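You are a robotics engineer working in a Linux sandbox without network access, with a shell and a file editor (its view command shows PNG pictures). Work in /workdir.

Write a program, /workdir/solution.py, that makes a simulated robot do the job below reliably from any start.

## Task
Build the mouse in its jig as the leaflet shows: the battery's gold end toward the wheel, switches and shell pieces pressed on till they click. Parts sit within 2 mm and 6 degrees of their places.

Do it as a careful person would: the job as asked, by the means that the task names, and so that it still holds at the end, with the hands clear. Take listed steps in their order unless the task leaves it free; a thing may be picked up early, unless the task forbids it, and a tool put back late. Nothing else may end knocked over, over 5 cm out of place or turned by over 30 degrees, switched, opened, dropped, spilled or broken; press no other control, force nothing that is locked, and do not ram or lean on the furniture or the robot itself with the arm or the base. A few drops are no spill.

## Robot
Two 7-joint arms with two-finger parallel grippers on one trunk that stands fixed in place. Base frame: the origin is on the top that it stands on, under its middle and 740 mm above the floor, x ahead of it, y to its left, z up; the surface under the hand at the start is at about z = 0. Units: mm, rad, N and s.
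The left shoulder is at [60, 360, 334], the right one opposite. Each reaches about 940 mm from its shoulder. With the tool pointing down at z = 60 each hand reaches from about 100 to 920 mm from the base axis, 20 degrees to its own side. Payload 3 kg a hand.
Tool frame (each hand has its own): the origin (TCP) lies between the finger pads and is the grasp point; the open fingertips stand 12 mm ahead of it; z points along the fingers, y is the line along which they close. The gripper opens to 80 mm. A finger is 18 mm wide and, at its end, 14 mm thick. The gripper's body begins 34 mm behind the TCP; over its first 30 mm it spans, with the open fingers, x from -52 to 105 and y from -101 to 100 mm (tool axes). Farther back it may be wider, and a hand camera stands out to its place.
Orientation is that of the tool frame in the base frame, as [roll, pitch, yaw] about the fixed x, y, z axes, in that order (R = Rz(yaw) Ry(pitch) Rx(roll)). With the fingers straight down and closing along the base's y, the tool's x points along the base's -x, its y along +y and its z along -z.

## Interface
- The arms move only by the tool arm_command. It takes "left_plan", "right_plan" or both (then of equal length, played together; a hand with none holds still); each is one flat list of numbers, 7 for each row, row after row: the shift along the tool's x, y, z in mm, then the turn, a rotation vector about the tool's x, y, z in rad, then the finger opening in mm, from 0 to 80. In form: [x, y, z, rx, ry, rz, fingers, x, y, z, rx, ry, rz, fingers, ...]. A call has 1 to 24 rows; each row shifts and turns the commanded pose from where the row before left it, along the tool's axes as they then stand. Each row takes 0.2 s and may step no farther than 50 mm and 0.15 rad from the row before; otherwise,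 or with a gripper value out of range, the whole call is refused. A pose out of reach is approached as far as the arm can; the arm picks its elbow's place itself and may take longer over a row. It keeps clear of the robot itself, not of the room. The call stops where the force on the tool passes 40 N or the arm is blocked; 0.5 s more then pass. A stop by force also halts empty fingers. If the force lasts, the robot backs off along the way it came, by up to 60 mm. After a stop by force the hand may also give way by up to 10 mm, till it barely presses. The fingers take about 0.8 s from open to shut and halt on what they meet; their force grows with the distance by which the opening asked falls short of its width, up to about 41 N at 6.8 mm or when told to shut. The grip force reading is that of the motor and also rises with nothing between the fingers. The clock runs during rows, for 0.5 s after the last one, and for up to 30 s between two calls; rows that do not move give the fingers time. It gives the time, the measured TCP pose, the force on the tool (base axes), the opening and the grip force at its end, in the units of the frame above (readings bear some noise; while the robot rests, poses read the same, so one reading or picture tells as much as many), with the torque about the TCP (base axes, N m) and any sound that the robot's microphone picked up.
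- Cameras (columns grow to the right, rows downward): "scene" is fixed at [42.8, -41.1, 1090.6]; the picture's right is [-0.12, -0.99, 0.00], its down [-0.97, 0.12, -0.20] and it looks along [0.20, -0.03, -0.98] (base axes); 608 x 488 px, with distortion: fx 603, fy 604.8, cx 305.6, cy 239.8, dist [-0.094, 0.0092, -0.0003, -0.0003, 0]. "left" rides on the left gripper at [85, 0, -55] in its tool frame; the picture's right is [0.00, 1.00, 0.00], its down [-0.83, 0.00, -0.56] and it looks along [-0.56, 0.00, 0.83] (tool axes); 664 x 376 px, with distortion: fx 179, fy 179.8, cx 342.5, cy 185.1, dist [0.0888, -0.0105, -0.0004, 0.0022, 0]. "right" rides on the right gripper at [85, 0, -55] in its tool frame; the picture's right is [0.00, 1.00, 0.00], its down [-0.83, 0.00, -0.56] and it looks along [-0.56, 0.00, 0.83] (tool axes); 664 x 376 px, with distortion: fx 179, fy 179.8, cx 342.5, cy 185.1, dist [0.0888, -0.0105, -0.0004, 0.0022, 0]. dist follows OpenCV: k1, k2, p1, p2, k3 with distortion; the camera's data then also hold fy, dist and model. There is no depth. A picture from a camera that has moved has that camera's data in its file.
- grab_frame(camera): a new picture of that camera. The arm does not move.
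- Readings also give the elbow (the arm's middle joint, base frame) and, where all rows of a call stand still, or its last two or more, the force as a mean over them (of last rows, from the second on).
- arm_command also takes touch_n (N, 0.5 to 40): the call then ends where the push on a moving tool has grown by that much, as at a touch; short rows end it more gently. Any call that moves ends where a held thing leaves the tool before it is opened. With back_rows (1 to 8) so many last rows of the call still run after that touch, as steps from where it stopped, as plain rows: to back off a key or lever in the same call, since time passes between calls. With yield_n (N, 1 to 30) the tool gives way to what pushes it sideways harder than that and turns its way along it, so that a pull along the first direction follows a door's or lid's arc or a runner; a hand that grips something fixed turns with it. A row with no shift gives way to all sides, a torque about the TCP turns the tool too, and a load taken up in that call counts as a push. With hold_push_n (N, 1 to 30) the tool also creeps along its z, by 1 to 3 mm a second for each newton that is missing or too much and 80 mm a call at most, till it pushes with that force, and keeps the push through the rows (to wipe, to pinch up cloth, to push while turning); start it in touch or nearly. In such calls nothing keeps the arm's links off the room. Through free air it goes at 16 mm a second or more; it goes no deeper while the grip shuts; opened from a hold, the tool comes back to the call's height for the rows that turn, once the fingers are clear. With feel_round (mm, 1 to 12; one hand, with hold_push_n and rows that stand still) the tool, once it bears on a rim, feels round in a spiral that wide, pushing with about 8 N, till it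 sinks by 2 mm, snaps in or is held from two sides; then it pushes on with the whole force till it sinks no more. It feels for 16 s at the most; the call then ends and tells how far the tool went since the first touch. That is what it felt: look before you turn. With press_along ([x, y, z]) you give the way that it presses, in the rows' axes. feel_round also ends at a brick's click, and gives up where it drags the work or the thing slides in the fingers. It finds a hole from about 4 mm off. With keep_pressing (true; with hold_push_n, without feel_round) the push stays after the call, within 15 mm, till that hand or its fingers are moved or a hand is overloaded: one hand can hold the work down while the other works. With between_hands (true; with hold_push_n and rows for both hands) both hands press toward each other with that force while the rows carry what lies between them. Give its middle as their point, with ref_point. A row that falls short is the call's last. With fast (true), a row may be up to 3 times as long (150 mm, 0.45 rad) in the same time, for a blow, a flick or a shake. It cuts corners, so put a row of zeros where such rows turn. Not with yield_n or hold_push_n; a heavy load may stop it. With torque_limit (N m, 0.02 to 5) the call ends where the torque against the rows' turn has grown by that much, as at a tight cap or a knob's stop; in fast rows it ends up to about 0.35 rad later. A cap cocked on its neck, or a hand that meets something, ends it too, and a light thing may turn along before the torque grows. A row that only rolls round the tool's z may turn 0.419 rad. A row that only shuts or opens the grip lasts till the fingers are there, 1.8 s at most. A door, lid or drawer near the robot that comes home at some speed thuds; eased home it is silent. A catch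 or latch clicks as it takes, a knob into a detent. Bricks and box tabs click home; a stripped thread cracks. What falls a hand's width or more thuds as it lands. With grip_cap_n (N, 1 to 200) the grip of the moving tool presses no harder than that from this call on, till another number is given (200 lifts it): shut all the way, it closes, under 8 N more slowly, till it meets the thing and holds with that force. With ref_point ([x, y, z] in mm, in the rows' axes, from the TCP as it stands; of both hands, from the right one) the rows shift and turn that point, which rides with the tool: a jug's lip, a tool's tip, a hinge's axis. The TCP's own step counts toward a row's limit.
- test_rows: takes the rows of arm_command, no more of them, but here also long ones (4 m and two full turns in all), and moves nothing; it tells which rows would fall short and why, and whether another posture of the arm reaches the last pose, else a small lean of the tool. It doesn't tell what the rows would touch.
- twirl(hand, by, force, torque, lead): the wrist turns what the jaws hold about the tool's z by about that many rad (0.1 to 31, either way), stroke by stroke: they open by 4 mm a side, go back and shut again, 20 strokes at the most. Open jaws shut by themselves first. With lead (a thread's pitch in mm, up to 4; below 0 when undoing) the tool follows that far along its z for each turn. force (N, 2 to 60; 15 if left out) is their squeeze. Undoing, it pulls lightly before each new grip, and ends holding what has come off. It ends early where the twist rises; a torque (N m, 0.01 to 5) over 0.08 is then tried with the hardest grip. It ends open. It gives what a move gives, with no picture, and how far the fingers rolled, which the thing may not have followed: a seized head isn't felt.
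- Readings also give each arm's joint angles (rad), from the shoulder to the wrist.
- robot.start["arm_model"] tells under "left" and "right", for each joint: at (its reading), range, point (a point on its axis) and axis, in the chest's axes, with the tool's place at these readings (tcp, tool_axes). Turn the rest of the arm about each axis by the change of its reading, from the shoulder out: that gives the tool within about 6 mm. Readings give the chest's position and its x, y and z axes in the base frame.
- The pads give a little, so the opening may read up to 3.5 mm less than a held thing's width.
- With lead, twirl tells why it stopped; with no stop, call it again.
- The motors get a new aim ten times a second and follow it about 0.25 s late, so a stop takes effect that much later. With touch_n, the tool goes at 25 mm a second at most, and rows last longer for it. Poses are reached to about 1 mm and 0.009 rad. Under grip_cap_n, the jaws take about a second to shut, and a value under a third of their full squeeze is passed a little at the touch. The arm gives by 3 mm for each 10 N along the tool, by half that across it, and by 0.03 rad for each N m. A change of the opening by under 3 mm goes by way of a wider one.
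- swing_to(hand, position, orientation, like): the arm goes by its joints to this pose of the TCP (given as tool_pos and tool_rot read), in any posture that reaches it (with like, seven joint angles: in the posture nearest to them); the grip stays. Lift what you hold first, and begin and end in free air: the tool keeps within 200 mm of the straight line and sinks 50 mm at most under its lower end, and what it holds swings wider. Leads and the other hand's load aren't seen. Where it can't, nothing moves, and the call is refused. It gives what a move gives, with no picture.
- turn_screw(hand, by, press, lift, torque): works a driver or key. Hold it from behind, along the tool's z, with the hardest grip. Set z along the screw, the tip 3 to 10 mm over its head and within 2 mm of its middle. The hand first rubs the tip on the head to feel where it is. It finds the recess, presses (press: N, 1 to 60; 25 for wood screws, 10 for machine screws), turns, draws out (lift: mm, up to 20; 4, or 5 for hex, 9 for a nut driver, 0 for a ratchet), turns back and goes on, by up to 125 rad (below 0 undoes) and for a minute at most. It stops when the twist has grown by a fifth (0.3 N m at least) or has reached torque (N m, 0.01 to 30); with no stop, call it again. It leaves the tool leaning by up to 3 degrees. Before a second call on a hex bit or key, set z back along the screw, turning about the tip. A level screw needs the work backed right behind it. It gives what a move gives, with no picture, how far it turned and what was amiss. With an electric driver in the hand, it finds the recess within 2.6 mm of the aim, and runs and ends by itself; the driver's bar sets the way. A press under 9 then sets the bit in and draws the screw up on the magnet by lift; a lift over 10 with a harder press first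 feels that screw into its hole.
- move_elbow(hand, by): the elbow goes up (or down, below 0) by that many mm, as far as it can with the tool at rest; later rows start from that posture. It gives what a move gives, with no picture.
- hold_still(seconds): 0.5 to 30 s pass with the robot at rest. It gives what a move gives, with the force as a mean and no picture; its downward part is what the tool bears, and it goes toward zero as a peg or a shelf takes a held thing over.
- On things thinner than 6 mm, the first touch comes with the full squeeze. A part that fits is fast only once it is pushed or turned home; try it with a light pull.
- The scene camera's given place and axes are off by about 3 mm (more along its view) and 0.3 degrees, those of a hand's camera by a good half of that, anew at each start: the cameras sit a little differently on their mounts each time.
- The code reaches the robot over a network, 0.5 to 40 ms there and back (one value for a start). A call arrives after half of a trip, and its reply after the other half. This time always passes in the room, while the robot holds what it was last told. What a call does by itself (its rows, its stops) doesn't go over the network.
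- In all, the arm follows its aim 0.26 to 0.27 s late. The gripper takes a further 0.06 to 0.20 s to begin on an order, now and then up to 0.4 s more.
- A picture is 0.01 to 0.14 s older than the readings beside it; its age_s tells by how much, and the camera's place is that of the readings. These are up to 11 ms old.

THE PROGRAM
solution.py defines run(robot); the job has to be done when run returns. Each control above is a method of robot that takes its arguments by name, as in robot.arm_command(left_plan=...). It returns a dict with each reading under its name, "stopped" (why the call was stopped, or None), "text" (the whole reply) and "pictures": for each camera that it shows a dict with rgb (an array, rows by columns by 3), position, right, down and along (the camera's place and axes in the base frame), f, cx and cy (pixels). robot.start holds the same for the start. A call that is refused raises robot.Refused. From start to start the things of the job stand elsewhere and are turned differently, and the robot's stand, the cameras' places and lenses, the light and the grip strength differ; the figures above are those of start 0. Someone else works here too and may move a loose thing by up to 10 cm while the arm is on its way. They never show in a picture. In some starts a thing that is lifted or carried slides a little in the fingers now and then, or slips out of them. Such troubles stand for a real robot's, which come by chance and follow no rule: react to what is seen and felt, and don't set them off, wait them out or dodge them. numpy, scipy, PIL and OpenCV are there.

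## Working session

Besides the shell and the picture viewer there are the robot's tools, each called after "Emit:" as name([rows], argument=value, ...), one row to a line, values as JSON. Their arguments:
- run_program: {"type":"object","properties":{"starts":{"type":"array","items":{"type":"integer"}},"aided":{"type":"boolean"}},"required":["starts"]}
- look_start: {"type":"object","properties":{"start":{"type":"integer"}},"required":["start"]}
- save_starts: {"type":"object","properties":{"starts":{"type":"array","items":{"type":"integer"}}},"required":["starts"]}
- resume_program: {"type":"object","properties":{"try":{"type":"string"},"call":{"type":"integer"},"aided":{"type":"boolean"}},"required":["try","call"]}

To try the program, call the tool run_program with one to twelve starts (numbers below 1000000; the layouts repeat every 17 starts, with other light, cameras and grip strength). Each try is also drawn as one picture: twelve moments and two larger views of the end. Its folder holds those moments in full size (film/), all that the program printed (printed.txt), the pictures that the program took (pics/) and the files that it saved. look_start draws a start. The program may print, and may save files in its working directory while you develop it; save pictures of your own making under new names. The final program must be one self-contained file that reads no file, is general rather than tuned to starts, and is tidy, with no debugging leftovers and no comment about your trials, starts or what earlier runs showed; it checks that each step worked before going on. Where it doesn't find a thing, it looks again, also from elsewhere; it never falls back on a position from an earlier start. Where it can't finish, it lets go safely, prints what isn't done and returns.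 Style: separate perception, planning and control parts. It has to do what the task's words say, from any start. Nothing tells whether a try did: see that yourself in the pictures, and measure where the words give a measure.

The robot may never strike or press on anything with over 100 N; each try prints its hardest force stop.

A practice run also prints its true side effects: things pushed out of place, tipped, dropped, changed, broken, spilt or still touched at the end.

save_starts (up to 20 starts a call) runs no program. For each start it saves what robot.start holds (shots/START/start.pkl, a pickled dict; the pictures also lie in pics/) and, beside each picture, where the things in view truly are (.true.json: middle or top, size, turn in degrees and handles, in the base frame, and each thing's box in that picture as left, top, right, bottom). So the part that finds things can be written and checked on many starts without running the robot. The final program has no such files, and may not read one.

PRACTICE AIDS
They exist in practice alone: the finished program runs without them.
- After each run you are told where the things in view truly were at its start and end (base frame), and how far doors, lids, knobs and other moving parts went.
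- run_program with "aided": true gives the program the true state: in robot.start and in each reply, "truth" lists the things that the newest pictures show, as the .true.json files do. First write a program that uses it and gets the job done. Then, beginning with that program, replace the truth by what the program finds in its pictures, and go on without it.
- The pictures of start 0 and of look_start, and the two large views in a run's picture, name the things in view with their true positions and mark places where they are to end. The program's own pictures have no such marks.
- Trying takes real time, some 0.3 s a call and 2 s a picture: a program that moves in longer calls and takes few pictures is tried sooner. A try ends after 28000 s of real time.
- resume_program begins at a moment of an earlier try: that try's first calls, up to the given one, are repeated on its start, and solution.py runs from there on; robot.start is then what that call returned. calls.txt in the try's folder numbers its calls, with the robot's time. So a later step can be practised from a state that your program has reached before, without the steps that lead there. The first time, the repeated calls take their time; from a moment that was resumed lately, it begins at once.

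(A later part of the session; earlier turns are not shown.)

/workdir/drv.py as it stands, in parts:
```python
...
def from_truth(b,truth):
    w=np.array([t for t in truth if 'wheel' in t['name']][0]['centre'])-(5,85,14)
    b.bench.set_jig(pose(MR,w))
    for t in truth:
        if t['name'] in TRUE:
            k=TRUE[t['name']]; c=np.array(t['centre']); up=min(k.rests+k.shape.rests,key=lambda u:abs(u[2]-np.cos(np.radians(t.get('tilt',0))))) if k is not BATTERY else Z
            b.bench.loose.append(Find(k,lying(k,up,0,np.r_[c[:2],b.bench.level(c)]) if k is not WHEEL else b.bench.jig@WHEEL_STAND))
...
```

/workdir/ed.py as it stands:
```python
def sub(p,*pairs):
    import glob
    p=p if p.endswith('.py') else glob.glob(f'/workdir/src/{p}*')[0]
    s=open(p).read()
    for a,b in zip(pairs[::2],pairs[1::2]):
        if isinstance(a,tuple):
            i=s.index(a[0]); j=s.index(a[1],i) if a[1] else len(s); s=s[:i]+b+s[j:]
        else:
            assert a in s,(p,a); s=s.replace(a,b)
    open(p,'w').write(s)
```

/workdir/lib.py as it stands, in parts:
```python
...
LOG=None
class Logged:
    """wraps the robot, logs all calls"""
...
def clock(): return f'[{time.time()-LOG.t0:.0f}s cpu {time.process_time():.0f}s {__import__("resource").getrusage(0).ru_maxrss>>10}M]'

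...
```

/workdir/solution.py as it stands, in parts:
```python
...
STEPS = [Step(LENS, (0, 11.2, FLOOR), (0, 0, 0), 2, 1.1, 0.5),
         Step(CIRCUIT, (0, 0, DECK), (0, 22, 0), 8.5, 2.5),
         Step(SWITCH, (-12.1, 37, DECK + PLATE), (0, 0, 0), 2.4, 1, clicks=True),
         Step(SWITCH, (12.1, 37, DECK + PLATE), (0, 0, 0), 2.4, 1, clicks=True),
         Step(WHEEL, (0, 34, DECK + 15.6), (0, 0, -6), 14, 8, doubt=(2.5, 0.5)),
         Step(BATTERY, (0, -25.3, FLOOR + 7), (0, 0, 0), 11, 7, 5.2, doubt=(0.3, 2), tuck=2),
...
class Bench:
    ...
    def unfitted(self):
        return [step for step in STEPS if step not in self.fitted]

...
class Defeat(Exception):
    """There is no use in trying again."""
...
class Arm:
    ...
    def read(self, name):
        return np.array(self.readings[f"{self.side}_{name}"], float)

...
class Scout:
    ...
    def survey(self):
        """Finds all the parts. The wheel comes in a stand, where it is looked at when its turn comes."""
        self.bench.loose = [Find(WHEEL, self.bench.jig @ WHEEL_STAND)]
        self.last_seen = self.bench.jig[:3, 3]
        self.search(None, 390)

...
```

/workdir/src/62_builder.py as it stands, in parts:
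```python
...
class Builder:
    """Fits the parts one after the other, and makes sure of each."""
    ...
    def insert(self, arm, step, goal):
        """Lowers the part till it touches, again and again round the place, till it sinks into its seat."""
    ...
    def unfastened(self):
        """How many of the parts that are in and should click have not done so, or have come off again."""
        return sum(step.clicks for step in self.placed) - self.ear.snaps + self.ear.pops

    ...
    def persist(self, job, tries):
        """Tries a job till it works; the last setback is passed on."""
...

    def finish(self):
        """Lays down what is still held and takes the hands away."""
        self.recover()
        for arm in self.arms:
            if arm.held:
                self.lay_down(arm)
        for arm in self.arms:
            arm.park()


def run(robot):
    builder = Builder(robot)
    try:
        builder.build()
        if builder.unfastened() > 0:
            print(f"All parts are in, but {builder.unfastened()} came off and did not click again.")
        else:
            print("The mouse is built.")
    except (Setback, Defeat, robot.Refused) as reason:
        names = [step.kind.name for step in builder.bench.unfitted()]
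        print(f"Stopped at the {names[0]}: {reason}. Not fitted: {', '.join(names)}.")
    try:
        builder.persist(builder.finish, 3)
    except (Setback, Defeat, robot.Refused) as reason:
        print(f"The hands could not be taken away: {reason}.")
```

```bash
cd /workdir && cat src/26_survey.py src/42_grasp.py
```

```text
SHADE = 0.25
TABLE_EDGE = -55.0


def find_jig(picture):
    """The rough pose of the dark oval base on the brown board, or None."""
    grid = flat_grid((400, 0, -BOARD_LOW[2]), 450, 700, 0.5)
    rgb, seen = picture.sample(grid)
    tone = tones(cv2.GaussianBlur(rgb, (0, 0), 1)) - picture.cast
    dark, brown = (resemblance(tone, colour) * seen for colour in (DARK, BROWN))
    best = 0, None, None
    for heading in np.arange(0, np.pi, np.pi / 36):
        radius = np.linalg.norm(flat_grid(0, 90, 90, 0.5) @ turn(Z * heading) / (29, 57, 1), axis=2)
        inside, ring = np.float32(radius < 1), np.float32(np.abs(radius - 1.3) < 0.2)
        score = cv2.filter2D(dark, -1, inside / inside.sum()) * cv2.filter2D(brown, -1, ring / ring.sum()) ** 2
        if score.max() > best[0]:
            best = score.max(), grid.reshape(-1, 3)[score.argmax()], heading
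    score, middle, heading = best
    if score < 0.55:
        return None
    jigs = [pose(turn(Z * (heading + flip + more)), middle) for flip in (0, np.pi) for more in np.arange(-20, 21) / 100]
    points, votes = grid[::2, ::2] - Z, ((brown - 0.3) * seen)[::2, ::2]
    return max(jigs, key=lambda jig: votes[box_distance(apply(inverse(jig), points), BOARD_LOW, BOARD_HIGH) < 0].sum())


def running_median(image, seen, length=25, step=6):
    """The median of what is seen over a long stretch of each row."""
    coarse, hidden = image[:, step // 2::step], ~seen[:, step // 2::step, None]
    coarse = np.where(hidden, np.float32(hidden.cumsum(1) % 2 * 18 - 9), coarse)
    return np.repeat(ndimage.median_filter(coarse, (1, length, 1), mode="mirror"), step, 1)


def oddness(tone, ground, seen):
    """How much the tones stand out from the ground's; soft shadows and the ground's own edges count for little."""
    lowest, highest = cv2.erode(ground, disc(2)), cv2.dilate(ground, disc(2))
    change = tone - np.clip(tone, lowest, highest)
    change *= seen[..., None] & (np.abs(change) < 5)
    light, tint = change[..., 0], np.linalg.norm(change[..., 1:], axis=-1)
    sharp = np.sqrt(cv2.GaussianBlur(np.square(light - cv2.GaussianBlur(light, (0, 0), 2.5)), (0, 0), 1.2))
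    even = cv2.dilate((highest - lowest)[..., 0], disc(2)) < 0.3
    return np.maximum(np.hypot(light - np.clip(light, -SHADE, 0), 2.5 * tint), np.minimum(3.5 * sharp, 0.25) * even)


def disc(radius):
    return cv2.getStructuringElement(cv2.MORPH_ELLIPSE, (2 * radius + 1,) * 2)


def crosses_boxes(start, ends, boxes):
    """Whether the straight ways from one point to many pass through any of the boxes."""
    shares = (boxes - start) / (ends - start + 1e-9)[..., None, None, :]
    return (np.maximum(shares.min(-2).max(-1), 0) < np.minimum(shares.max(-2).min(-1), 1)).any(-1)


def usual_weight(kind):
    """How much such a part usually stands out, summed over its area."""
    return 1.2 * kind.shape.radius ** 1.7


def may_have_colours(picture, place, kind):
    view = View(picture, place, 13)
    area = np.max([1 - view.seen] + [view.resemblance(colour) for colour in kind.colours], 0).sum() / view.scale ** 2
    return area > 0.35 * usual_weight(kind)


def merit(find):
    return find.evidence * (1 - 0.4 / find.quality) if find else 0


@dataclass(eq=False)
class Spot:
    """A patch that stands out from the ground: its points on the map, their tones, and how much each stands out."""
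    camera: np.ndarray
    points: np.ndarray
    tones: np.ndarray
    weights: np.ndarray

    @property
    def weight(self):
        return self.weights.sum()

    def distance(self, point):
        return min(np.linalg.norm(self.points - point, axis=1).min(), np.linalg.norm(self.points.mean(0) - point))

    def share_of(self, kind):
        return self.weights * np.maximum(np.max([resemblance(self.tones, c) for c in kind.colours], 0),
                                         0.6 * (kind is WEIGHT))

    def promise(self, kind):
        """From 0 to 1: whether enough of the patch, and not far too much, has the colours of such a part."""
        usual = usual_weight(kind)
        return min(self.share_of(kind).sum() / usual, 1) * min(6 * usual / self.weight, 1) ** 0.3

    def place(self, kind, level):
        """Where on the ground such a part would lie."""
        weights = self.share_of(kind) + 1e-6
        some = self.points[::1 + len(self.points) // 200]
        near = np.linalg.norm(some[:, None] - self.points, axis=2) < 1.5 * kind.shape.radius
        middle = np.average(self.points, 0, weights * near[(near @ weights).argmax()])
        middle += (self.camera - middle) * (level + 0.4 * kind.shape.radius - middle[2]) / (self.camera[2] - middle[2])
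        return np.r_[middle[:2], level]


class GroundMap:
    """A picture laid flat at the board's height, a millimetre to the pixel, with what stands out in it."""

    def __init__(self, picture, bench):
        self.bench, self.camera = bench, picture.pose[:3, 3]
        half = 6 * int(0.24 * self.camera[2])
        self.frame = bench.jig @ pose(None, (apply(inverse(bench.jig), self.camera) - half) * (1, 1, 0))
        self.grid = apply(self.frame, np.dstack([*np.meshgrid(*[np.arange(2 * half)] * 2), np.zeros((2 * half,) * 2)]))
        rgb, seen = picture.sample(self.grid)
        coarse = self.grid[3::6, 3::6]
        rays = coarse[:, :, None] + (self.camera - coarse)[:, :, None] * np.linspace(-0.06, 0.9, 13)[:, None]
        hidden = (bench.room.distance(rays) < 5).any(2) | (coarse[..., 0] < TABLE_EDGE)
        for opening, at in picture.hands.values():
            boxes = hand_boxes(opening)[:-CAMERA_BOXES] + np.array([(-2,), (2,)])
            hidden |= crosses_boxes(apply(inverse(at), self.camera), apply(inverse(at), coarse), boxes)
        seen &= cv2.resize(np.float32(hidden), seen.shape) < 0.3
        self.tone = tones(cv2.GaussianBlur(rgb, (0, 0), 0.7)) - picture.cast
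        bare = seen & ~self.covered(bench.things(), 0)
        grounds = running_median(self.tone, bare), running_median(self.tone.swapaxes(0, 1), bare.T).swapaxes(0, 1)
        self.oddness = np.minimum(*(oddness(self.tone, ground, seen) for ground in grounds))
        self.seen = seen & (unit(self.camera - self.grid)[..., 2] > 0.57)

    def pixels(self, points):
        stretch = (self.camera[2] - self.frame[2, 3]) / (self.camera[2] - points[..., 2:])
        flat = apply(inverse(self.frame), self.camera + (points - self.camera) * stretch)
        return tuple(np.clip(np.round(flat[..., 1::-1]), 0, len(self.grid) - 1).astype(int).T)

    def covered(self, things, margin):
        mask = np.zeros(self.grid.shape[:2], np.uint8)
        for shape, at in things:
            mask[self.pixels(apply(at, shape.skin))] = 1
        return cv2.dilate(mask, disc(1 + margin)) > 0

    def shows(self, points, margin=10):
        return cv2.erode(np.uint8(self.seen), disc(margin))[self.pixels(points)] > 0

    def spots(self):
        """The patches that none of the known things explains."""
        oddness = self.oddness * (self.seen & ~self.covered(self.bench.things(), 3))
        mask = cv2.morphologyEx(np.uint8(oddness > 0.16), cv2.MORPH_OPEN, np.ones((2, 2)))
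        labels, found = ndimage.label(cv2.dilate(mask, disc(2)))[0] * mask, []
        for pixels in ndimage.value_indices(labels, ignore_value=0).values():
            points = self.grid[pixels]
            middle = apply(inverse(self.bench.jig), points.mean(0))
            at_corner = (np.abs(middle - (BOARD_LOW, BOARD_HIGH)).min(0) < 20).all()
            weights = np.minimum(oddness[pixels] - 0.12, 0.6) / (1 + 9 * at_corner)
            found.append(Spot(self.camera, points, self.tone[pixels], weights))
        return [spot for spot in found if spot.weight > 7]

    def spot_at(self, place):
        """The strongest spot close to a place, or None."""
        middle = self.grid[self.pixels(place)]
        near = [spot for spot in self.spots() if spot.distance(middle) < 25]
        return max(near, key=lambda spot: spot.weight, default=None)

    def accounts_for(self, find, spot):
        """Whether the part, lying as found, would make the spot or a fair share of it."""
        made = spot.weights @ self.covered([(find.kind.shape, find.pose)], 2)[self.pixels(spot.points)]
        return made > 0.3 * min(spot.weight, usual_weight(find.kind))

    def identify(self, spot, pictures, kinds, sought, any_way):
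        """The part that best explains a spot seen from several sides, or None. The sought kind may be fainter."""
        finds = []
        for kind in (kind for kind in kinds if spot.promise(kind) > (0.1 if any_way else 0.04)):
            reach = 8 + 0.5 * kind.shape.radius
            around = spot.place(kind, self.frame[2, 3]) + lattice(reach, reach, reach, 0)
            for level in np.unique(self.bench.level(around).round(1))[:1 if any_way else 2]:
                finds.append(find_lying(kind, pictures, spot.place(kind, level), reach, self.bench.scenery(), any_way))
        finds = [find for find in finds
                 if find.quality > 0.4 and self.accounts_for(find, spot) and self.bench.is_possible(find)]
        finds = [find for find in finds if find.quality > 0.7 or merit(find) > (3 if find.kind is sought else 10)]
        return max(finds, key=lambda find: merit(find) * (1.3 if find.kind is sought else 1), default=None)


class Hunt:
    """The state of one search over the table: what has been seen and which places have been examined."""

    def __init__(self, bench, start, half_width, reach):
        self.bench, self.start = bench, start
        points = apply(bench.jig, flat_grid((0, -50, 0), half_width, 280, 0.05).reshape(-1, 3))
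        points[:, 2] = bench.level(points)
        points = points[np.linalg.norm(points - start, axis=1) < reach]
        self.unseen = points[(points[:, 0] > -10) & (bench.room.distance(points + 5 * Z) > 5)]
        self.maps, self.examined = [], []

    def add(self, ground, target):
        self.maps.append(ground)
        self.unseen = self.unseen[~ground.shows(self.unseen)]
        self.give_up(target)

    def give_up(self, target):
        self.unseen = self.unseen[np.linalg.norm(self.unseen - target, axis=1) > 50]

    def next_target(self):
        """Where a picture would show most of what is unseen, preferably near the start; None when all is seen."""
        if len(self.unseen) < 5:
            return None
        gain = cKDTree(self.unseen).query_ball_point(self.unseen, 110, return_length=True)
        return self.unseen[(gain / (80 + np.linalg.norm(self.unseen - self.start, axis=1))).argmax()]

    def best_lead(self, kinds):
        """How promising (0 to 2) the best spot not yet examined is for these kinds, and its place."""
        leads = [(min(spot.weight / 60, 1) + max(map(spot.promise, kinds)), spot)
                 for ground in self.maps for spot in ground.spots()
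                 if all(spot.distance(ground.grid[ground.pixels(place)]) > 10 for place in self.examined)]
        if not leads:
            return 0, None
        value, spot = max(leads, key=lambda lead: lead[0] + 1e-5 * lead[1].weight)
        kind = max(KINDS, key=lambda kind: spot.promise(kind) * kind.shape.radius)
        return value, spot.place(kind, self.bench.level(spot.points.mean(0))) + 0.4 * kind.shape.radius * Z
@dataclass
class Grasps:
    """Tool poses in a part's frame, with the part's width between the pads and a cost for each."""
    poses: np.ndarray
    widths: np.ndarray
    costs: np.ndarray

    def __getitem__(self, chosen):
        return Grasps(self.poses[chosen], self.widths[chosen], self.costs[chosen])


@functools.cache
def grasps_of(kind):
    found = []
    for point, span, cost, swing, wedging in map(astuple, kind.holds):
        axes = tool_axes(np.cross(span, np.cross(span, Z)), span)
        local = apply(inverse(pose(axes, point)), kind.shape.skin)
        reach = np.linalg.norm(span) / 2 + 1.5
        off_axis = np.hypot(local[:, 0], local[:, 2])
        core = local[(off_axis < max(2 + reach / 6, off_axis.min() + 1)) & (np.abs(local[:, 1]) < reach), 1]
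        width, middle = np.ptp(core), (core.min() + core.max()) / 2
        local[:, 1] -= middle
        angles = np.arange(-11, 13) * np.pi / 12
        for angle, depth, aside in itertools.product(angles[np.abs(angles) <= swing], (0, 4, 8, 9.6), (0, -5.5, 5.5)):
            offset = pose(turn(Y * angle)) @ pose(None, (-aside, 0, -depth))
            x, y, z = apply(inverse(offset), local).T
            beyond = np.abs(y) - width / 2
            if ((np.abs(x) < 9.7) & (z < TIP + 1.4) & (beyond > 0.9) & (beyond < 19)).any() or z.min() < -30:
                continue
            on_pad = (np.abs(x) < 8.5) & (z < TIP) & (z > -5) & (np.abs(beyond) < 0.8)
            patches = [np.c_[x, z][on_pad & (side * y > 0)] for side in (-1, 1)]
            if min(map(len, patches)) == 0:
                continue
            spread = max(np.sqrt(patch.var(0).sum()) for patch in patches)
            bite = min(TIP - patch[:, 1].min() for patch in patches)
            price = cost + 1.5 / (1 + spread) + 1.5 * np.exp(-bite / 2.5) + 0.04 * abs(aside)
            price += wedging * (width - np.ptp(y * ((np.abs(x) < 7) & (z < TIP - 5))))
            found += [(pose(axes, point + axes[:, 1] * middle) @ offset @ flip, width, price) for flip in spins(Z, 2)]
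    return Grasps(*map(np.array, zip(*found)))


def makeshift_grasps(find, tools):
    """Centres the fingers on whatever lies between them at these poses, and keeps the poses that would hold it."""
    shape, found = find.kind.shape, []
    points = np.float32(apply(find.pose, thinned(shape.skin, max(1, shape.radius / 18)))).T
    for batch in np.array_split(tools, 1 + len(tools) // 200):
        back = np.float32(np.linalg.inv(batch))
        x, y, z = (back[:, :3, :3] @ points + back[:, :3, 3:]).transpose(1, 0, 2)

        def span(values, chosen):
            return np.where(chosen, values, 999).min(1), np.where(chosen, values, -999).max(1)

        swept = np.minimum(9 - np.abs(x), TIP - z)
        inset = np.where(z > -6, swept, -9)
        (low, high), inner, outer = span(y, inset > 0), span(y, inset > 2), span(y, swept > -1.5)
        width, sides = high - low, [(inset > 0) & (np.abs(y - side[:, None]) < 0.7) for side in (low, high)]
        apart = [np.maximum(np.maximum(a[0] - b[1], b[0] - a[1]), 0)
                 for a, b in ([span(v, side) for side in sides] for v in (x, z))]
        skew, wedge = np.hypot(*apart) / np.maximum(width + 4, 1), (np.ptp(outer, axis=0) - width) / 3
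        bite = np.minimum(*(span(inset, np.abs(y - side[:, None]) < 0.3)[1] for side in (low, high)))
        costs = 3 * skew + 3 * wedge + 3 * np.exp(-np.maximum(bite, 0) / 2.5)
        batch = batch.copy()
        batch[:, :3, 3] += batch[:, :3, 1] * (low + high)[:, None] / 2
        fine = (inner[1] - inner[0] > 1.6) & (width < 68) & (skew < 0.5) & (wedge < 0.5) & (bite > 2.3)
        found.append((batch[fine], width[fine], costs[fine]))
    return Grasps(*map(np.concatenate, zip(*found)))


def taper(find, grasps):
    """How much narrower a part is well inside the pads than at their edges; where it tapers, it is squeezed out."""
    x, y, z = np.moveaxis(apply_each(np.linalg.inv(grasps.poses) @ find.pose, find.kind.shape.skin), 2, 0)
    inset = np.minimum(9 - np.abs(x), TIP - z) * (np.abs(y) < grasps.widths[:, None] / 2 + 2)
    return np.ptp(y * (inset > 0), axis=1) - np.ptp(y * (inset > 2), axis=1)


def thinned(points, spacing):
    return points[np.unique(np.round(points / spacing), axis=0, return_index=True)[1]]


def gaps_to_boxes(x, y, z, boxes):
    """For each row of points, the least distance to any of the boxes, down to -1 inside them."""
    least = np.inf
    for middle, half in zip(np.float32(boxes.mean(1)), np.float32(np.ptp(boxes, axis=1) / 2 - 1)):
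        squares = sum(np.square(np.maximum(np.abs(v - m) - h, 0)) for v, m, h in zip((x, y, z), middle, half))
        least = np.minimum(least, squares.min(1, initial=1e6))
    return np.sqrt(least) - 1


def gaps_to_points(tools, openings, points, fingers):
    """For each tool pose, how far its fingers, or else its body, stay from the points."""
    gaps, points = [np.zeros(0)], np.float32(points).T
    for first in range(0, len(tools), 32):
        batch = np.float32(np.linalg.inv(tools[first:first + 32]))
        x, y, z = (batch[:, :3, :3] @ points + batch[:, :3, 3:]).transpose(1, 0, 2)
        if fingers:
            y = np.abs(y) - np.float32(openings[first:first + 32, None] / 2)
        gaps.append(gaps_to_boxes(x, y, z, FINGER_BOXES if fingers else BODY_BOXES))
    return np.concatenate(gaps)


def gaps_between_hands(relative, opening, other_opening):
    """For each pose of the other tool in this tool's frame, the gap between the hands' fingers and between the rest."""
    theirs = relative[:, :3, :3].transpose(0, 2, 1)
    mine = np.broadcast_to(np.eye(3), theirs.shape)
    axes = np.concatenate([mine, theirs, unit(np.cross(mine[:, :, None], theirs[:, None]).reshape(-1, 9, 3) + 1e-6)], 1)
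    local = axes @ relative[:, :3, :3]
    a, b = hand_boxes(opening), hand_boxes(other_opening)
    middles = (np.float32(axes @ a.mean(1).T)[..., None],
               np.float32(local @ b.mean(1).T + axes @ relative[:, :3, 3:])[:, :, None])
    halves = (np.float32(np.abs(axes) @ np.ptp(a, axis=1).T)[..., None],
              np.float32(np.abs(local) @ np.ptp(b, axis=1).T)[:, :, None])
    gaps = (np.abs(middles[0] - middles[1]) - halves[0] / 2 - halves[1] / 2).max(1)
    count = 2 * len(FINGER_BOXES)
    return gaps[:, :count, :count].min((1, 2)), np.minimum(gaps[:, count:].min((1, 2)), gaps[:, :, count:].min((1, 2)))


def skins_of(things):
    return cKDTree(np.concatenate([apply(at, shape.skin) for shape, at in things]))


def crowding(finger_gaps, body_gaps):
    """The cost of passing near things; infinite where there is no room."""
    cost = 2 * np.exp(-np.maximum(finger_gaps, 0) / 0.8) + 2 * np.exp(-np.maximum(body_gaps, 0) / 4)
    return np.where((finger_gaps > 0.4) & (body_gaps > 2), cost, np.inf)


def beside(grasp, width, others):
    """Grasps for the second hand, with the cost of coming near the first, which holds the part already."""
    costs = others.costs.copy()
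    for taken in np.unique(others.widths):
        alike = others.widths == taken
        fingers, rest = gaps_between_hands(inverse(grasp) @ others.poses[alike], width + RELEASE, taken + 1.5 * RELEASE)
        costs[alike] += crowding(fingers - 0.4, rest) + 3 * ramp(rest, 12, 4) + ramp(fingers, 2.5, 1)
    return replace(others, costs=costs)


class Bench:
    """What is known to stand on the table."""

    def __init__(self, room):
        self.room = room
        self.jig = self.base = None
        self.loose = []
        self.fitted = {}
        self.phantoms = []

    def set_jig(self, jig):
        self.jig = self.base = jig
        self.room.leaflet_foot = jig @ LEAFLET_FOOT

    def goal(self, step):
        """The pose of a part at its place. What stands on the circuit board follows that board."""
        frame = self.base
        if step.place[2] > DECK + PLATE - 0.1 and STEPS[1] in self.fitted:
            board = self.fitted[STEPS[1]].pose
            frame = pose(tool_axes(Z, board[:3, 1]), (*board[:2, 3], frame[2, 3]))
        return frame @ pose(None, step.place)

    def entry(self, step, height):
        """The pose of a part on its way in, this far above its place."""
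        return shifted(self.goal(step) @ turned_about(np.eye(4), step.cant, step.foot), height * Z)

    def things(self, without=()):
        parts = [(find.kind.shape, find.pose) for find in [*self.loose, *self.fitted.values()] if find not in without]
        return [(BASE.shape, self.base), (HOLDERS, self.jig)] + parts

    def scenery(self, without=()):
        return self.things(without) + [(BOARD_RIM, self.jig)]

    def mouse(self):
        """The base with the parts in it, as one rigid thing."""
        members = [(BASE.shape, self.base)] + [(find.kind.shape, find.pose) for find in self.fitted.values()]
        solids = [(apply(inverse(self.base) @ at, shape.vertices), shape.triangles, shape.colours)
                  for shape, at in members]
        return Kind("mouse", BASE.clarity, Shape(solids), [])

    def move_base(self, base):
        for find in self.fitted.values():
            find.pose = base @ inverse(self.base) @ find.pose
        self.base = base

    def move_board(self, motion):
        for find in self.loose:
            if self.level(find.centre) > self.jig[2, 3] - 1:
                find.pose, find.sure = motion @ find.pose, False
        self.jig = motion @ self.jig
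        self.move_base(motion @ self.base)

    def known(self, kind):
        return [find for find in self.loose if find.kind is kind]

    def add(self, find):
        """Notes a loose part, in place of an earlier sighting of it close by."""
        stale = [other for other in self.around(find, 0, find.kind.shape.radius) if other.kind is find.kind]
        self.loose = [other for other in self.loose if other not in stale] + [find]

    def around(self, find, nearest, farthest):
        """The loose parts at such distances from a part, the nearer ones first."""
        distances = {other: np.linalg.norm(other.centre - find.centre) for other in self.loose}
        return [other for other in sorted(distances, key=distances.get) if nearest <= distances[other] < farthest]

    def unfitted(self):
        return [step for step in STEPS if step not in self.fitted]

    def missing(self):
        """The kinds of which fewer have been found than are still needed."""
        return [kind for kind in KINDS if sum(step.kind is kind for step in self.unfitted()) > len(self.known(kind))]

    def hiding(self, targets, directions, without=()):
        """For each direction, the share of the targets that known things hide from there."""
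        rays = targets[:, None, None] + directions[:, None] * np.arange(4, 70, 2)[:, None]
        skins = skins_of(self.things(without))
        return ((skins.query(rays, distance_upper_bound=1.3)[0] < 1.3) | (self.ground_gap(rays) < 0)).any(2).mean(0)

    def is_possible(self, find):
        """Whether a part could be there: not inside another one, nor where the fingers have found nothing."""
        skins = skins_of(self.things([find]))
        touching = skins.query(apply(find.pose, find.kind.shape.skin), distance_upper_bound=1)[0] < 0.8
        return touching.mean() < 0.3 and not any(
            other.kind is find.kind and np.linalg.norm(other.centre - find.centre) < 5 for other in self.phantoms)

    def level(self, points):
        """The height of the board or the table under the points."""
        local = apply(inverse(self.jig), points)[..., :2]
        return self.jig[2, 3] + np.where(box_distance(local, BOARD_LOW[:2], BOARD_HIGH[:2]) < 0, 0, BOARD_LOW[2])

    def free_spot(self):
        """A place on the board, handy for both arms and far from everything, the more so from what is tall."""
        spots = apply(self.jig, lattice(10, 220, 70, 0) + (0, 70, 0))
        taken = thinned(np.concatenate([apply(at, shape.skin) for shape, at in self.things()]), 4) - spots[:, None]
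        room = (np.hypot(taken[..., 0], taken[..., 1]) - 3 * np.maximum(taken[..., 2] - 15, 0)).min(1)
        return spots[(np.minimum(room, 55) - 0.1 * np.linalg.norm(spots - (340, 0, 0), axis=1)).argmax()]

    def ground_gap(self, points):
        if points.size > 1e5 and len(points) > 1:
            return np.concatenate([self.ground_gap(half) for half in np.array_split(points, 2)])
        local = apply(inverse(self.jig), points)
        return np.minimum.reduce([box_distance(local, BOARD_LOW, BOARD_HIGH), local[..., 2] - BOARD_LOW[2],
                                  self.room.distance(points)])

    def way_is_clear(self, *tools):
        """Whether the hand's body passes the room and the ground on straight ways through poses of one attitude."""
        tools = np.concatenate([np.linspace(a, b, 2 + int(separation(a, b)[0] / 12)) for a, b in zip(tools, tools[1:])])
        near = (self.room.distance(apply_each(tools, HAND_BALLS[:, :3])) - HAND_BALLS[:, 3]).min(1) < 35
        return bool(self.ground_gap(apply(tools[0], BODY_SKIN)).min() > 1.5
                    and all(self.room.distance(apply(tool, BODY_SKIN)).min() > 3 for tool in tools[near]))

    def finger_height(self, tools, openings):
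        marks = FINGER_MARKS + np.sign(FINGER_MARKS) * Y * np.reshape(openings, (-1, 1, 1)) / 2
        return self.ground_gap(apply_each(tools, marks)).min(1)

    def crowding(self, tools, openings, without=(), slack=0.0):
        """The cost of a hand at each of these poses, which lie near one another. Fingers may brush the ground."""
        openings = np.broadcast_to(openings, len(tools))
        gaps = np.full((2, len(tools)), -1.0)
        alive = np.flatnonzero(tools[:, 2, 2] < -0.3)
        gaps[0, alive] = self.finger_height(tools[alive], openings[alive]) + 1.0
        alive = alive[gaps[0, alive] > -slack]
        gaps[1, alive] = self.ground_gap(apply_each(tools[alive], BODY_MARKS)).min(1)
        alive = alive[gaps[1, alive] > 0]
        if len(alive):
            points = np.concatenate([apply(at, shape.skin) for shape, at in self.scenery(without)])
            points = points[(np.abs(points - tools[alive[0], :3, 3]) < 200).all(1)]
            distances = cKDTree(tools[alive, :3, 3]).query(points)[0]
            near = points[distances < openings.max() / 2 + 36]
            gaps[0, alive] = np.minimum(gaps[0, alive], gaps_to_points(tools[alive], openings[alive], near, True))
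            alive = alive[gaps[0, alive] > -slack]
            far = thinned(points[distances < 160], 4)
            gaps[1, alive] = np.minimum(gaps[1, alive], gaps_to_points(tools[alive], None, far, False) - 2)
        return crowding(gaps[0] + slack, gaps[1])
```

```bash
cd /workdir && cat > e.py <<'E'
from ed import sub
sub('62','''    def finish(self):
''','''    def shortfalls(self):
        """What is not done."""
        return ([f"the {step.kind.name} is not fitted" for step in self.bench.unfitted()]
                + ["a part has not clicked home"] * self.unfastened())

    def finish(self):
''',
'''        if builder.unfastened() > 0:
            print(f"All parts are in, but {builder.unfastened()} came off and did not click again.")
        else:
            print("The mouse is built.")
    except (Setback, Defeat, robot.Refused) as reason:
        names = [step.kind.name for step in builder.bench.unfitted()]
        print(f"Stopped at the {names[0]}: {reason}. Not fitted: {', '.join(names)}.")
''','''    except (Setback, Defeat, robot.Refused) as reason:
        print(f"Giving up on the part at hand, since {reason}.")
''',
'''        print(f"The hands could not be taken away: {reason}.")''','''        print(f"The hands could not be taken away: {reason}.")
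    shortfalls = builder.shortfalls()
    print(f"Not done: {'; '.join(shortfalls)}." if shortfalls else "The mouse is built.")''')
E
python e.py; tail -32 src/62_builder.py; cat > dev_t.py <<'E'
import sys; sys.path.insert(0,'/workdir')
from drv import *
def run(robot):
    out=sys.stdout; sys.stdout=open('out.txt','w',1)
    L=Logged(robot); L.limit=400
    def build(b):
        b.persist(b.scout.find_board,3)
        from_truth(b,robot.start['truth']) if 0 else b.scout.survey()
        if b.bench.jig[1,3]<-60:
            def stop(*a): raise Defeat('test: above the seat')
            b.insert=stop; b.persist(functools.partial(b.fit,STEPS[0]),5)
        else:
            grasp=b.grasp
            def g(arm,*a):
                r=grasp(arm,*a)
                if r and arm.other.held: raise Defeat('test: both hands hold it')
                return r
            b.grasp=g
            for i in (10,11): b.persist(functools.partial(b.fit,STEPS[i]),5)
    Builder.build=build
    try: lib.run(L)
    except Exception: traceback.print_exc(file=sys.stdout)
    print(lib.LOG.n,clock()); sys.stdout=out
    L=open('out.txt').readlines(); print(''.join(l[:200] for l in L[-8:]))
E
cp dev_t.py solution.py
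```

```text
                del self.bench.fitted[earlier]
                self.persist(functools.partial(self.fit, earlier), 10)
            self.persist(self.refasten, 3)
            print(f"The {step.kind.name} is in its place.")

    def shortfalls(self):
        """What is not done."""
        return ([f"the {step.kind.name} is not fitted" for step in self.bench.unfitted()]
                + ["a part has not clicked home"] * self.unfastened())

    def finish(self):
        """Lays down what is still held and takes the hands away."""
        self.recover()
        for arm in self.arms:
            if arm.held:
                self.lay_down(arm)
        for arm in self.arms:
            arm.park()


def run(robot):
    builder = Builder(robot)
    try:
        builder.build()
    except (Setback, Defeat, robot.Refused) as reason:
        print(f"Giving up on the part at hand, since {reason}.")
    try:
        builder.persist(builder.finish, 3)
    except (Setback, Defeat, robot.Refused) as reason:
        print(f"The hands could not be taken away: {reason}.")
    shortfalls = builder.shortfalls()
    print(f"Not done: {'; '.join(shortfalls)}." if shortfalls else "The mouse is built.")
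```

```bash
cd /workdir && python - <<'E'
s=open('dev_t.py').read()
s=s.replace("""                r=grasp(arm,*a)
                if r and arm.other.held: raise Defeat('test: both hands hold it')
                return r
""","""                if arm.other.held: raise Defeat('test: hands meet')
                return grasp(arm,*a)
""")
open('dev_t.py','w').write(s)
E
sed -i 's/Giving up on the part at hand, since/Stopping, since/' src/62_builder.py; cp dev_t.py solution.py
```

```text
(no output)
```

Emit:
run_program(starts=[173,179], aided=true)

```text
start 173: the program ran to its end; ended at 239 s after 140 calls; force stops 0; side effects: none; picture: runs/050_start173/film.png
truly, at the start (base frame, mm): sensor lens middle [462.0, 46.0, 20.0], turned 119.0 degrees; mouse circuit board middle [320.0, -258.0, 21.0], turned -138.0 degrees; steel weight middle [339.0, -372.0, 19.0], turned -83.0 degrees; steel weight middle [417.0, -91.0, 19.0], turned -157.0 degrees; scroll wheel middle [305.0, 0.0, 26.0], turned -90.0 degrees; mouse battery middle [455.0, -37.0, 19.0], turned 172.0 degrees; red microswitch middle [449.0, -216.0, 17.0], turned 116.0 degrees; red microswitch middle [460.0, 95.0, 17.0], turned 63.0 degrees; nose strip middle [385.0, -79.0, 16.0], turned -163.0 degrees; orange speed key middle [236.0, -343.0, 16.0], turned -124.0 degrees; left mouse button middle [159.0, 59.0, 8.0], turned -126.0 degrees; right mouse button middle [148.0, -225.0, 8.0], turned 146.0 degrees; teal palm cover middle [438.0, 145.0, 28.0], turned 92.0 degrees; mouse leaflet middle [626.0, -91.0, 133.0], turned -89.0 degrees; brown work board middle [350.0, -85.0, 15.0], turned -90.0 degrees; grey mouse base middle [300.0, -85.0, 19.0], turned -90.0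 degrees
truly, at the end (base frame, mm): sensor lens middle [401.0, -26.0, 20.0], turned 120.0 degrees; mouse circuit board middle [320.0, -258.0, 21.0], turned -138.0 degrees; steel weight middle [339.0, -372.0, 19.0], turned -83.0 degrees; steel weight middle [417.0, -91.0, 19.0], turned -157.0 degrees; scroll wheel middle [305.0, 0.0, 26.0], turned -90.0 degrees; mouse battery middle [455.0, -37.0, 19.0], turned 172.0 degrees; red microswitch middle [449.0, -216.0, 17.0], turned 116.0 degrees; red microswitch middle [460.0, 95.0, 17.0], turned 63.0 degrees; nose strip middle [385.0, -79.0, 16.0], turned -163.0 degrees; orange speed key middle [236.0, -343.0, 16.0], turned -124.0 degrees; left mouse button middle [159.0, 59.0, 8.0], turned -126.0 degrees; right mouse button middle [148.0, -225.0, 8.0], turned 146.0 degrees; teal palm cover middle [438.0, 145.0, 28.0], turned 92.0 degrees
  held 1 [-0.31  0.08 -0.26] [-0.2  0.2  0.2] 17 0.49 4.0
  held 1 [-0.31  0.19 -0.26] [0.  0.3 0.2] 24 0.73 4.0
  hover 129 left [-0.04 -0.01 23.28] [ -0.  179.3  -0. ]
  held 1 [-0.21  0.18 -0.2 ] [-0.1  0.2  0.4] 25 0.74 4.0
Stopping, since test: above the seat.
  laid 135 [400. -26.  19.] [ 0.26 -0.79 -1.79] [0.  0.1 0.2] [-0. -0.  1.]
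Not done: the lens is not fitted; the circuit board is not fitted; the switch is not fitted; the switch is not fitted; the wheel is not fitted; the battery is not fitted; the weight is not fitted; the140 [211s cpu 69s 478M]

start 179: the program ran to its end; ended at 327 s after 184 calls; force stops 0; side effects: none; picture: runs/050_start179/film.png
truly, at the start (base frame, mm): sensor lens middle [389.0, 213.0, 20.0], turned -22.0 degrees; mouse circuit board middle [442.0, 124.0, 21.0], turned 168.0 degrees; steel weight middle [221.0, -147.0, 19.0], turned 47.0 degrees; steel weight middle [421.0, -81.0, 19.0], turned -22.0 degrees; scroll wheel middle [305.0, 50.0, 26.0], turned -90.0 degrees; mouse battery middle [200.0, -94.0, 19.0], turned 119.0 degrees; red microswitch middle [309.0, -138.0, 17.0], turned -143.0 degrees; red microswitch middle [345.0, 256.0, 17.0], turned 103.0 degrees; nose strip middle [202.0, -202.0, 16.0], turned -115.0 degrees; orange speed key middle [154.0, -186.0, 2.0], turned -7.0 degrees; left mouse button middle [359.0, -188.0, 20.0], turned 130.0 degrees; right mouse button middle [204.0, -271.0, 20.0], turned -7.0 degrees; teal palm cover middle [258.0, 129.0, 29.0], turned -119.0 degrees; mouse leaflet middle [629.0, -59.0, 133.0], turned -90.0 degrees; brown work board middle [350.0, -35.0, 15.0], turned -90.0 degrees; grey mouse base middle [300.0, -35.0, 19.0], turned -90.0 degrees
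truly, at the end (base frame, mm): sensor lens middle [389.0, 213.0, 20.0], turned -22.0 degrees; mouse circuit board middle [442.0, 124.0, 21.0], turned 168.0 degrees; steel weight middle [221.0, -147.0, 19.0], turned 47.0 degrees; steel weight middle [421.0, -81.0, 19.0], turned -22.0 degrees; scroll wheel middle [305.0, 50.0, 26.0], turned -90.0 degrees; mouse battery middle [200.0, -94.0, 19.0], turned 119.0 degrees; red microswitch middle [309.0, -138.0, 17.0], turned -143.0 degrees; red microswitch middle [345.0, 256.0, 17.0], turned 103.0 degrees; nose strip middle [202.0, -202.0, 16.0], turned -115.0 degrees; orange speed key middle [154.0, -186.0, 2.0], turned -7.0 degrees; left mouse button middle [403.0, 16.0, 20.0], turned 157.0 degrees; right mouse button middle [204.0, -271.0, 20.0], turned -7.0 degrees; teal palm cover middle [258.0, 129.0, 29.0], turned -119.0 degrees
  held 1 [ 0.05  0.06 -0.03] [0.  0.2 0.2] 168 1.02 9.1
  held 2 [ 0.14 -0.04  0.03] [ 0.3  0.3 -0.4] 123 0.95 9.1
  moved 0.15 False
  held 4 [ 0.08 -0.03  0.08] [ 0.4  0.4 -0.2] 97 0.84 9.1
Stopping, since test: hands meet.
  laid 178 [401.  15.  21.] [ 0.61  0.57 -1.24] [-0.2 -0.   0.1] [ 0.87 -0.06 -0.49]
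Not done: the lens is not fitted; the circuit board is not fitted; the switch is not fitted; the switch is not fitted; the wheel is not fitted; the battery is not fitted; the weight is not fitted; the183 [307s cpu 114s 391M]
```

```bash
cd /workdir && cp dev_a.py solution.py
```

```text
(no output)
```

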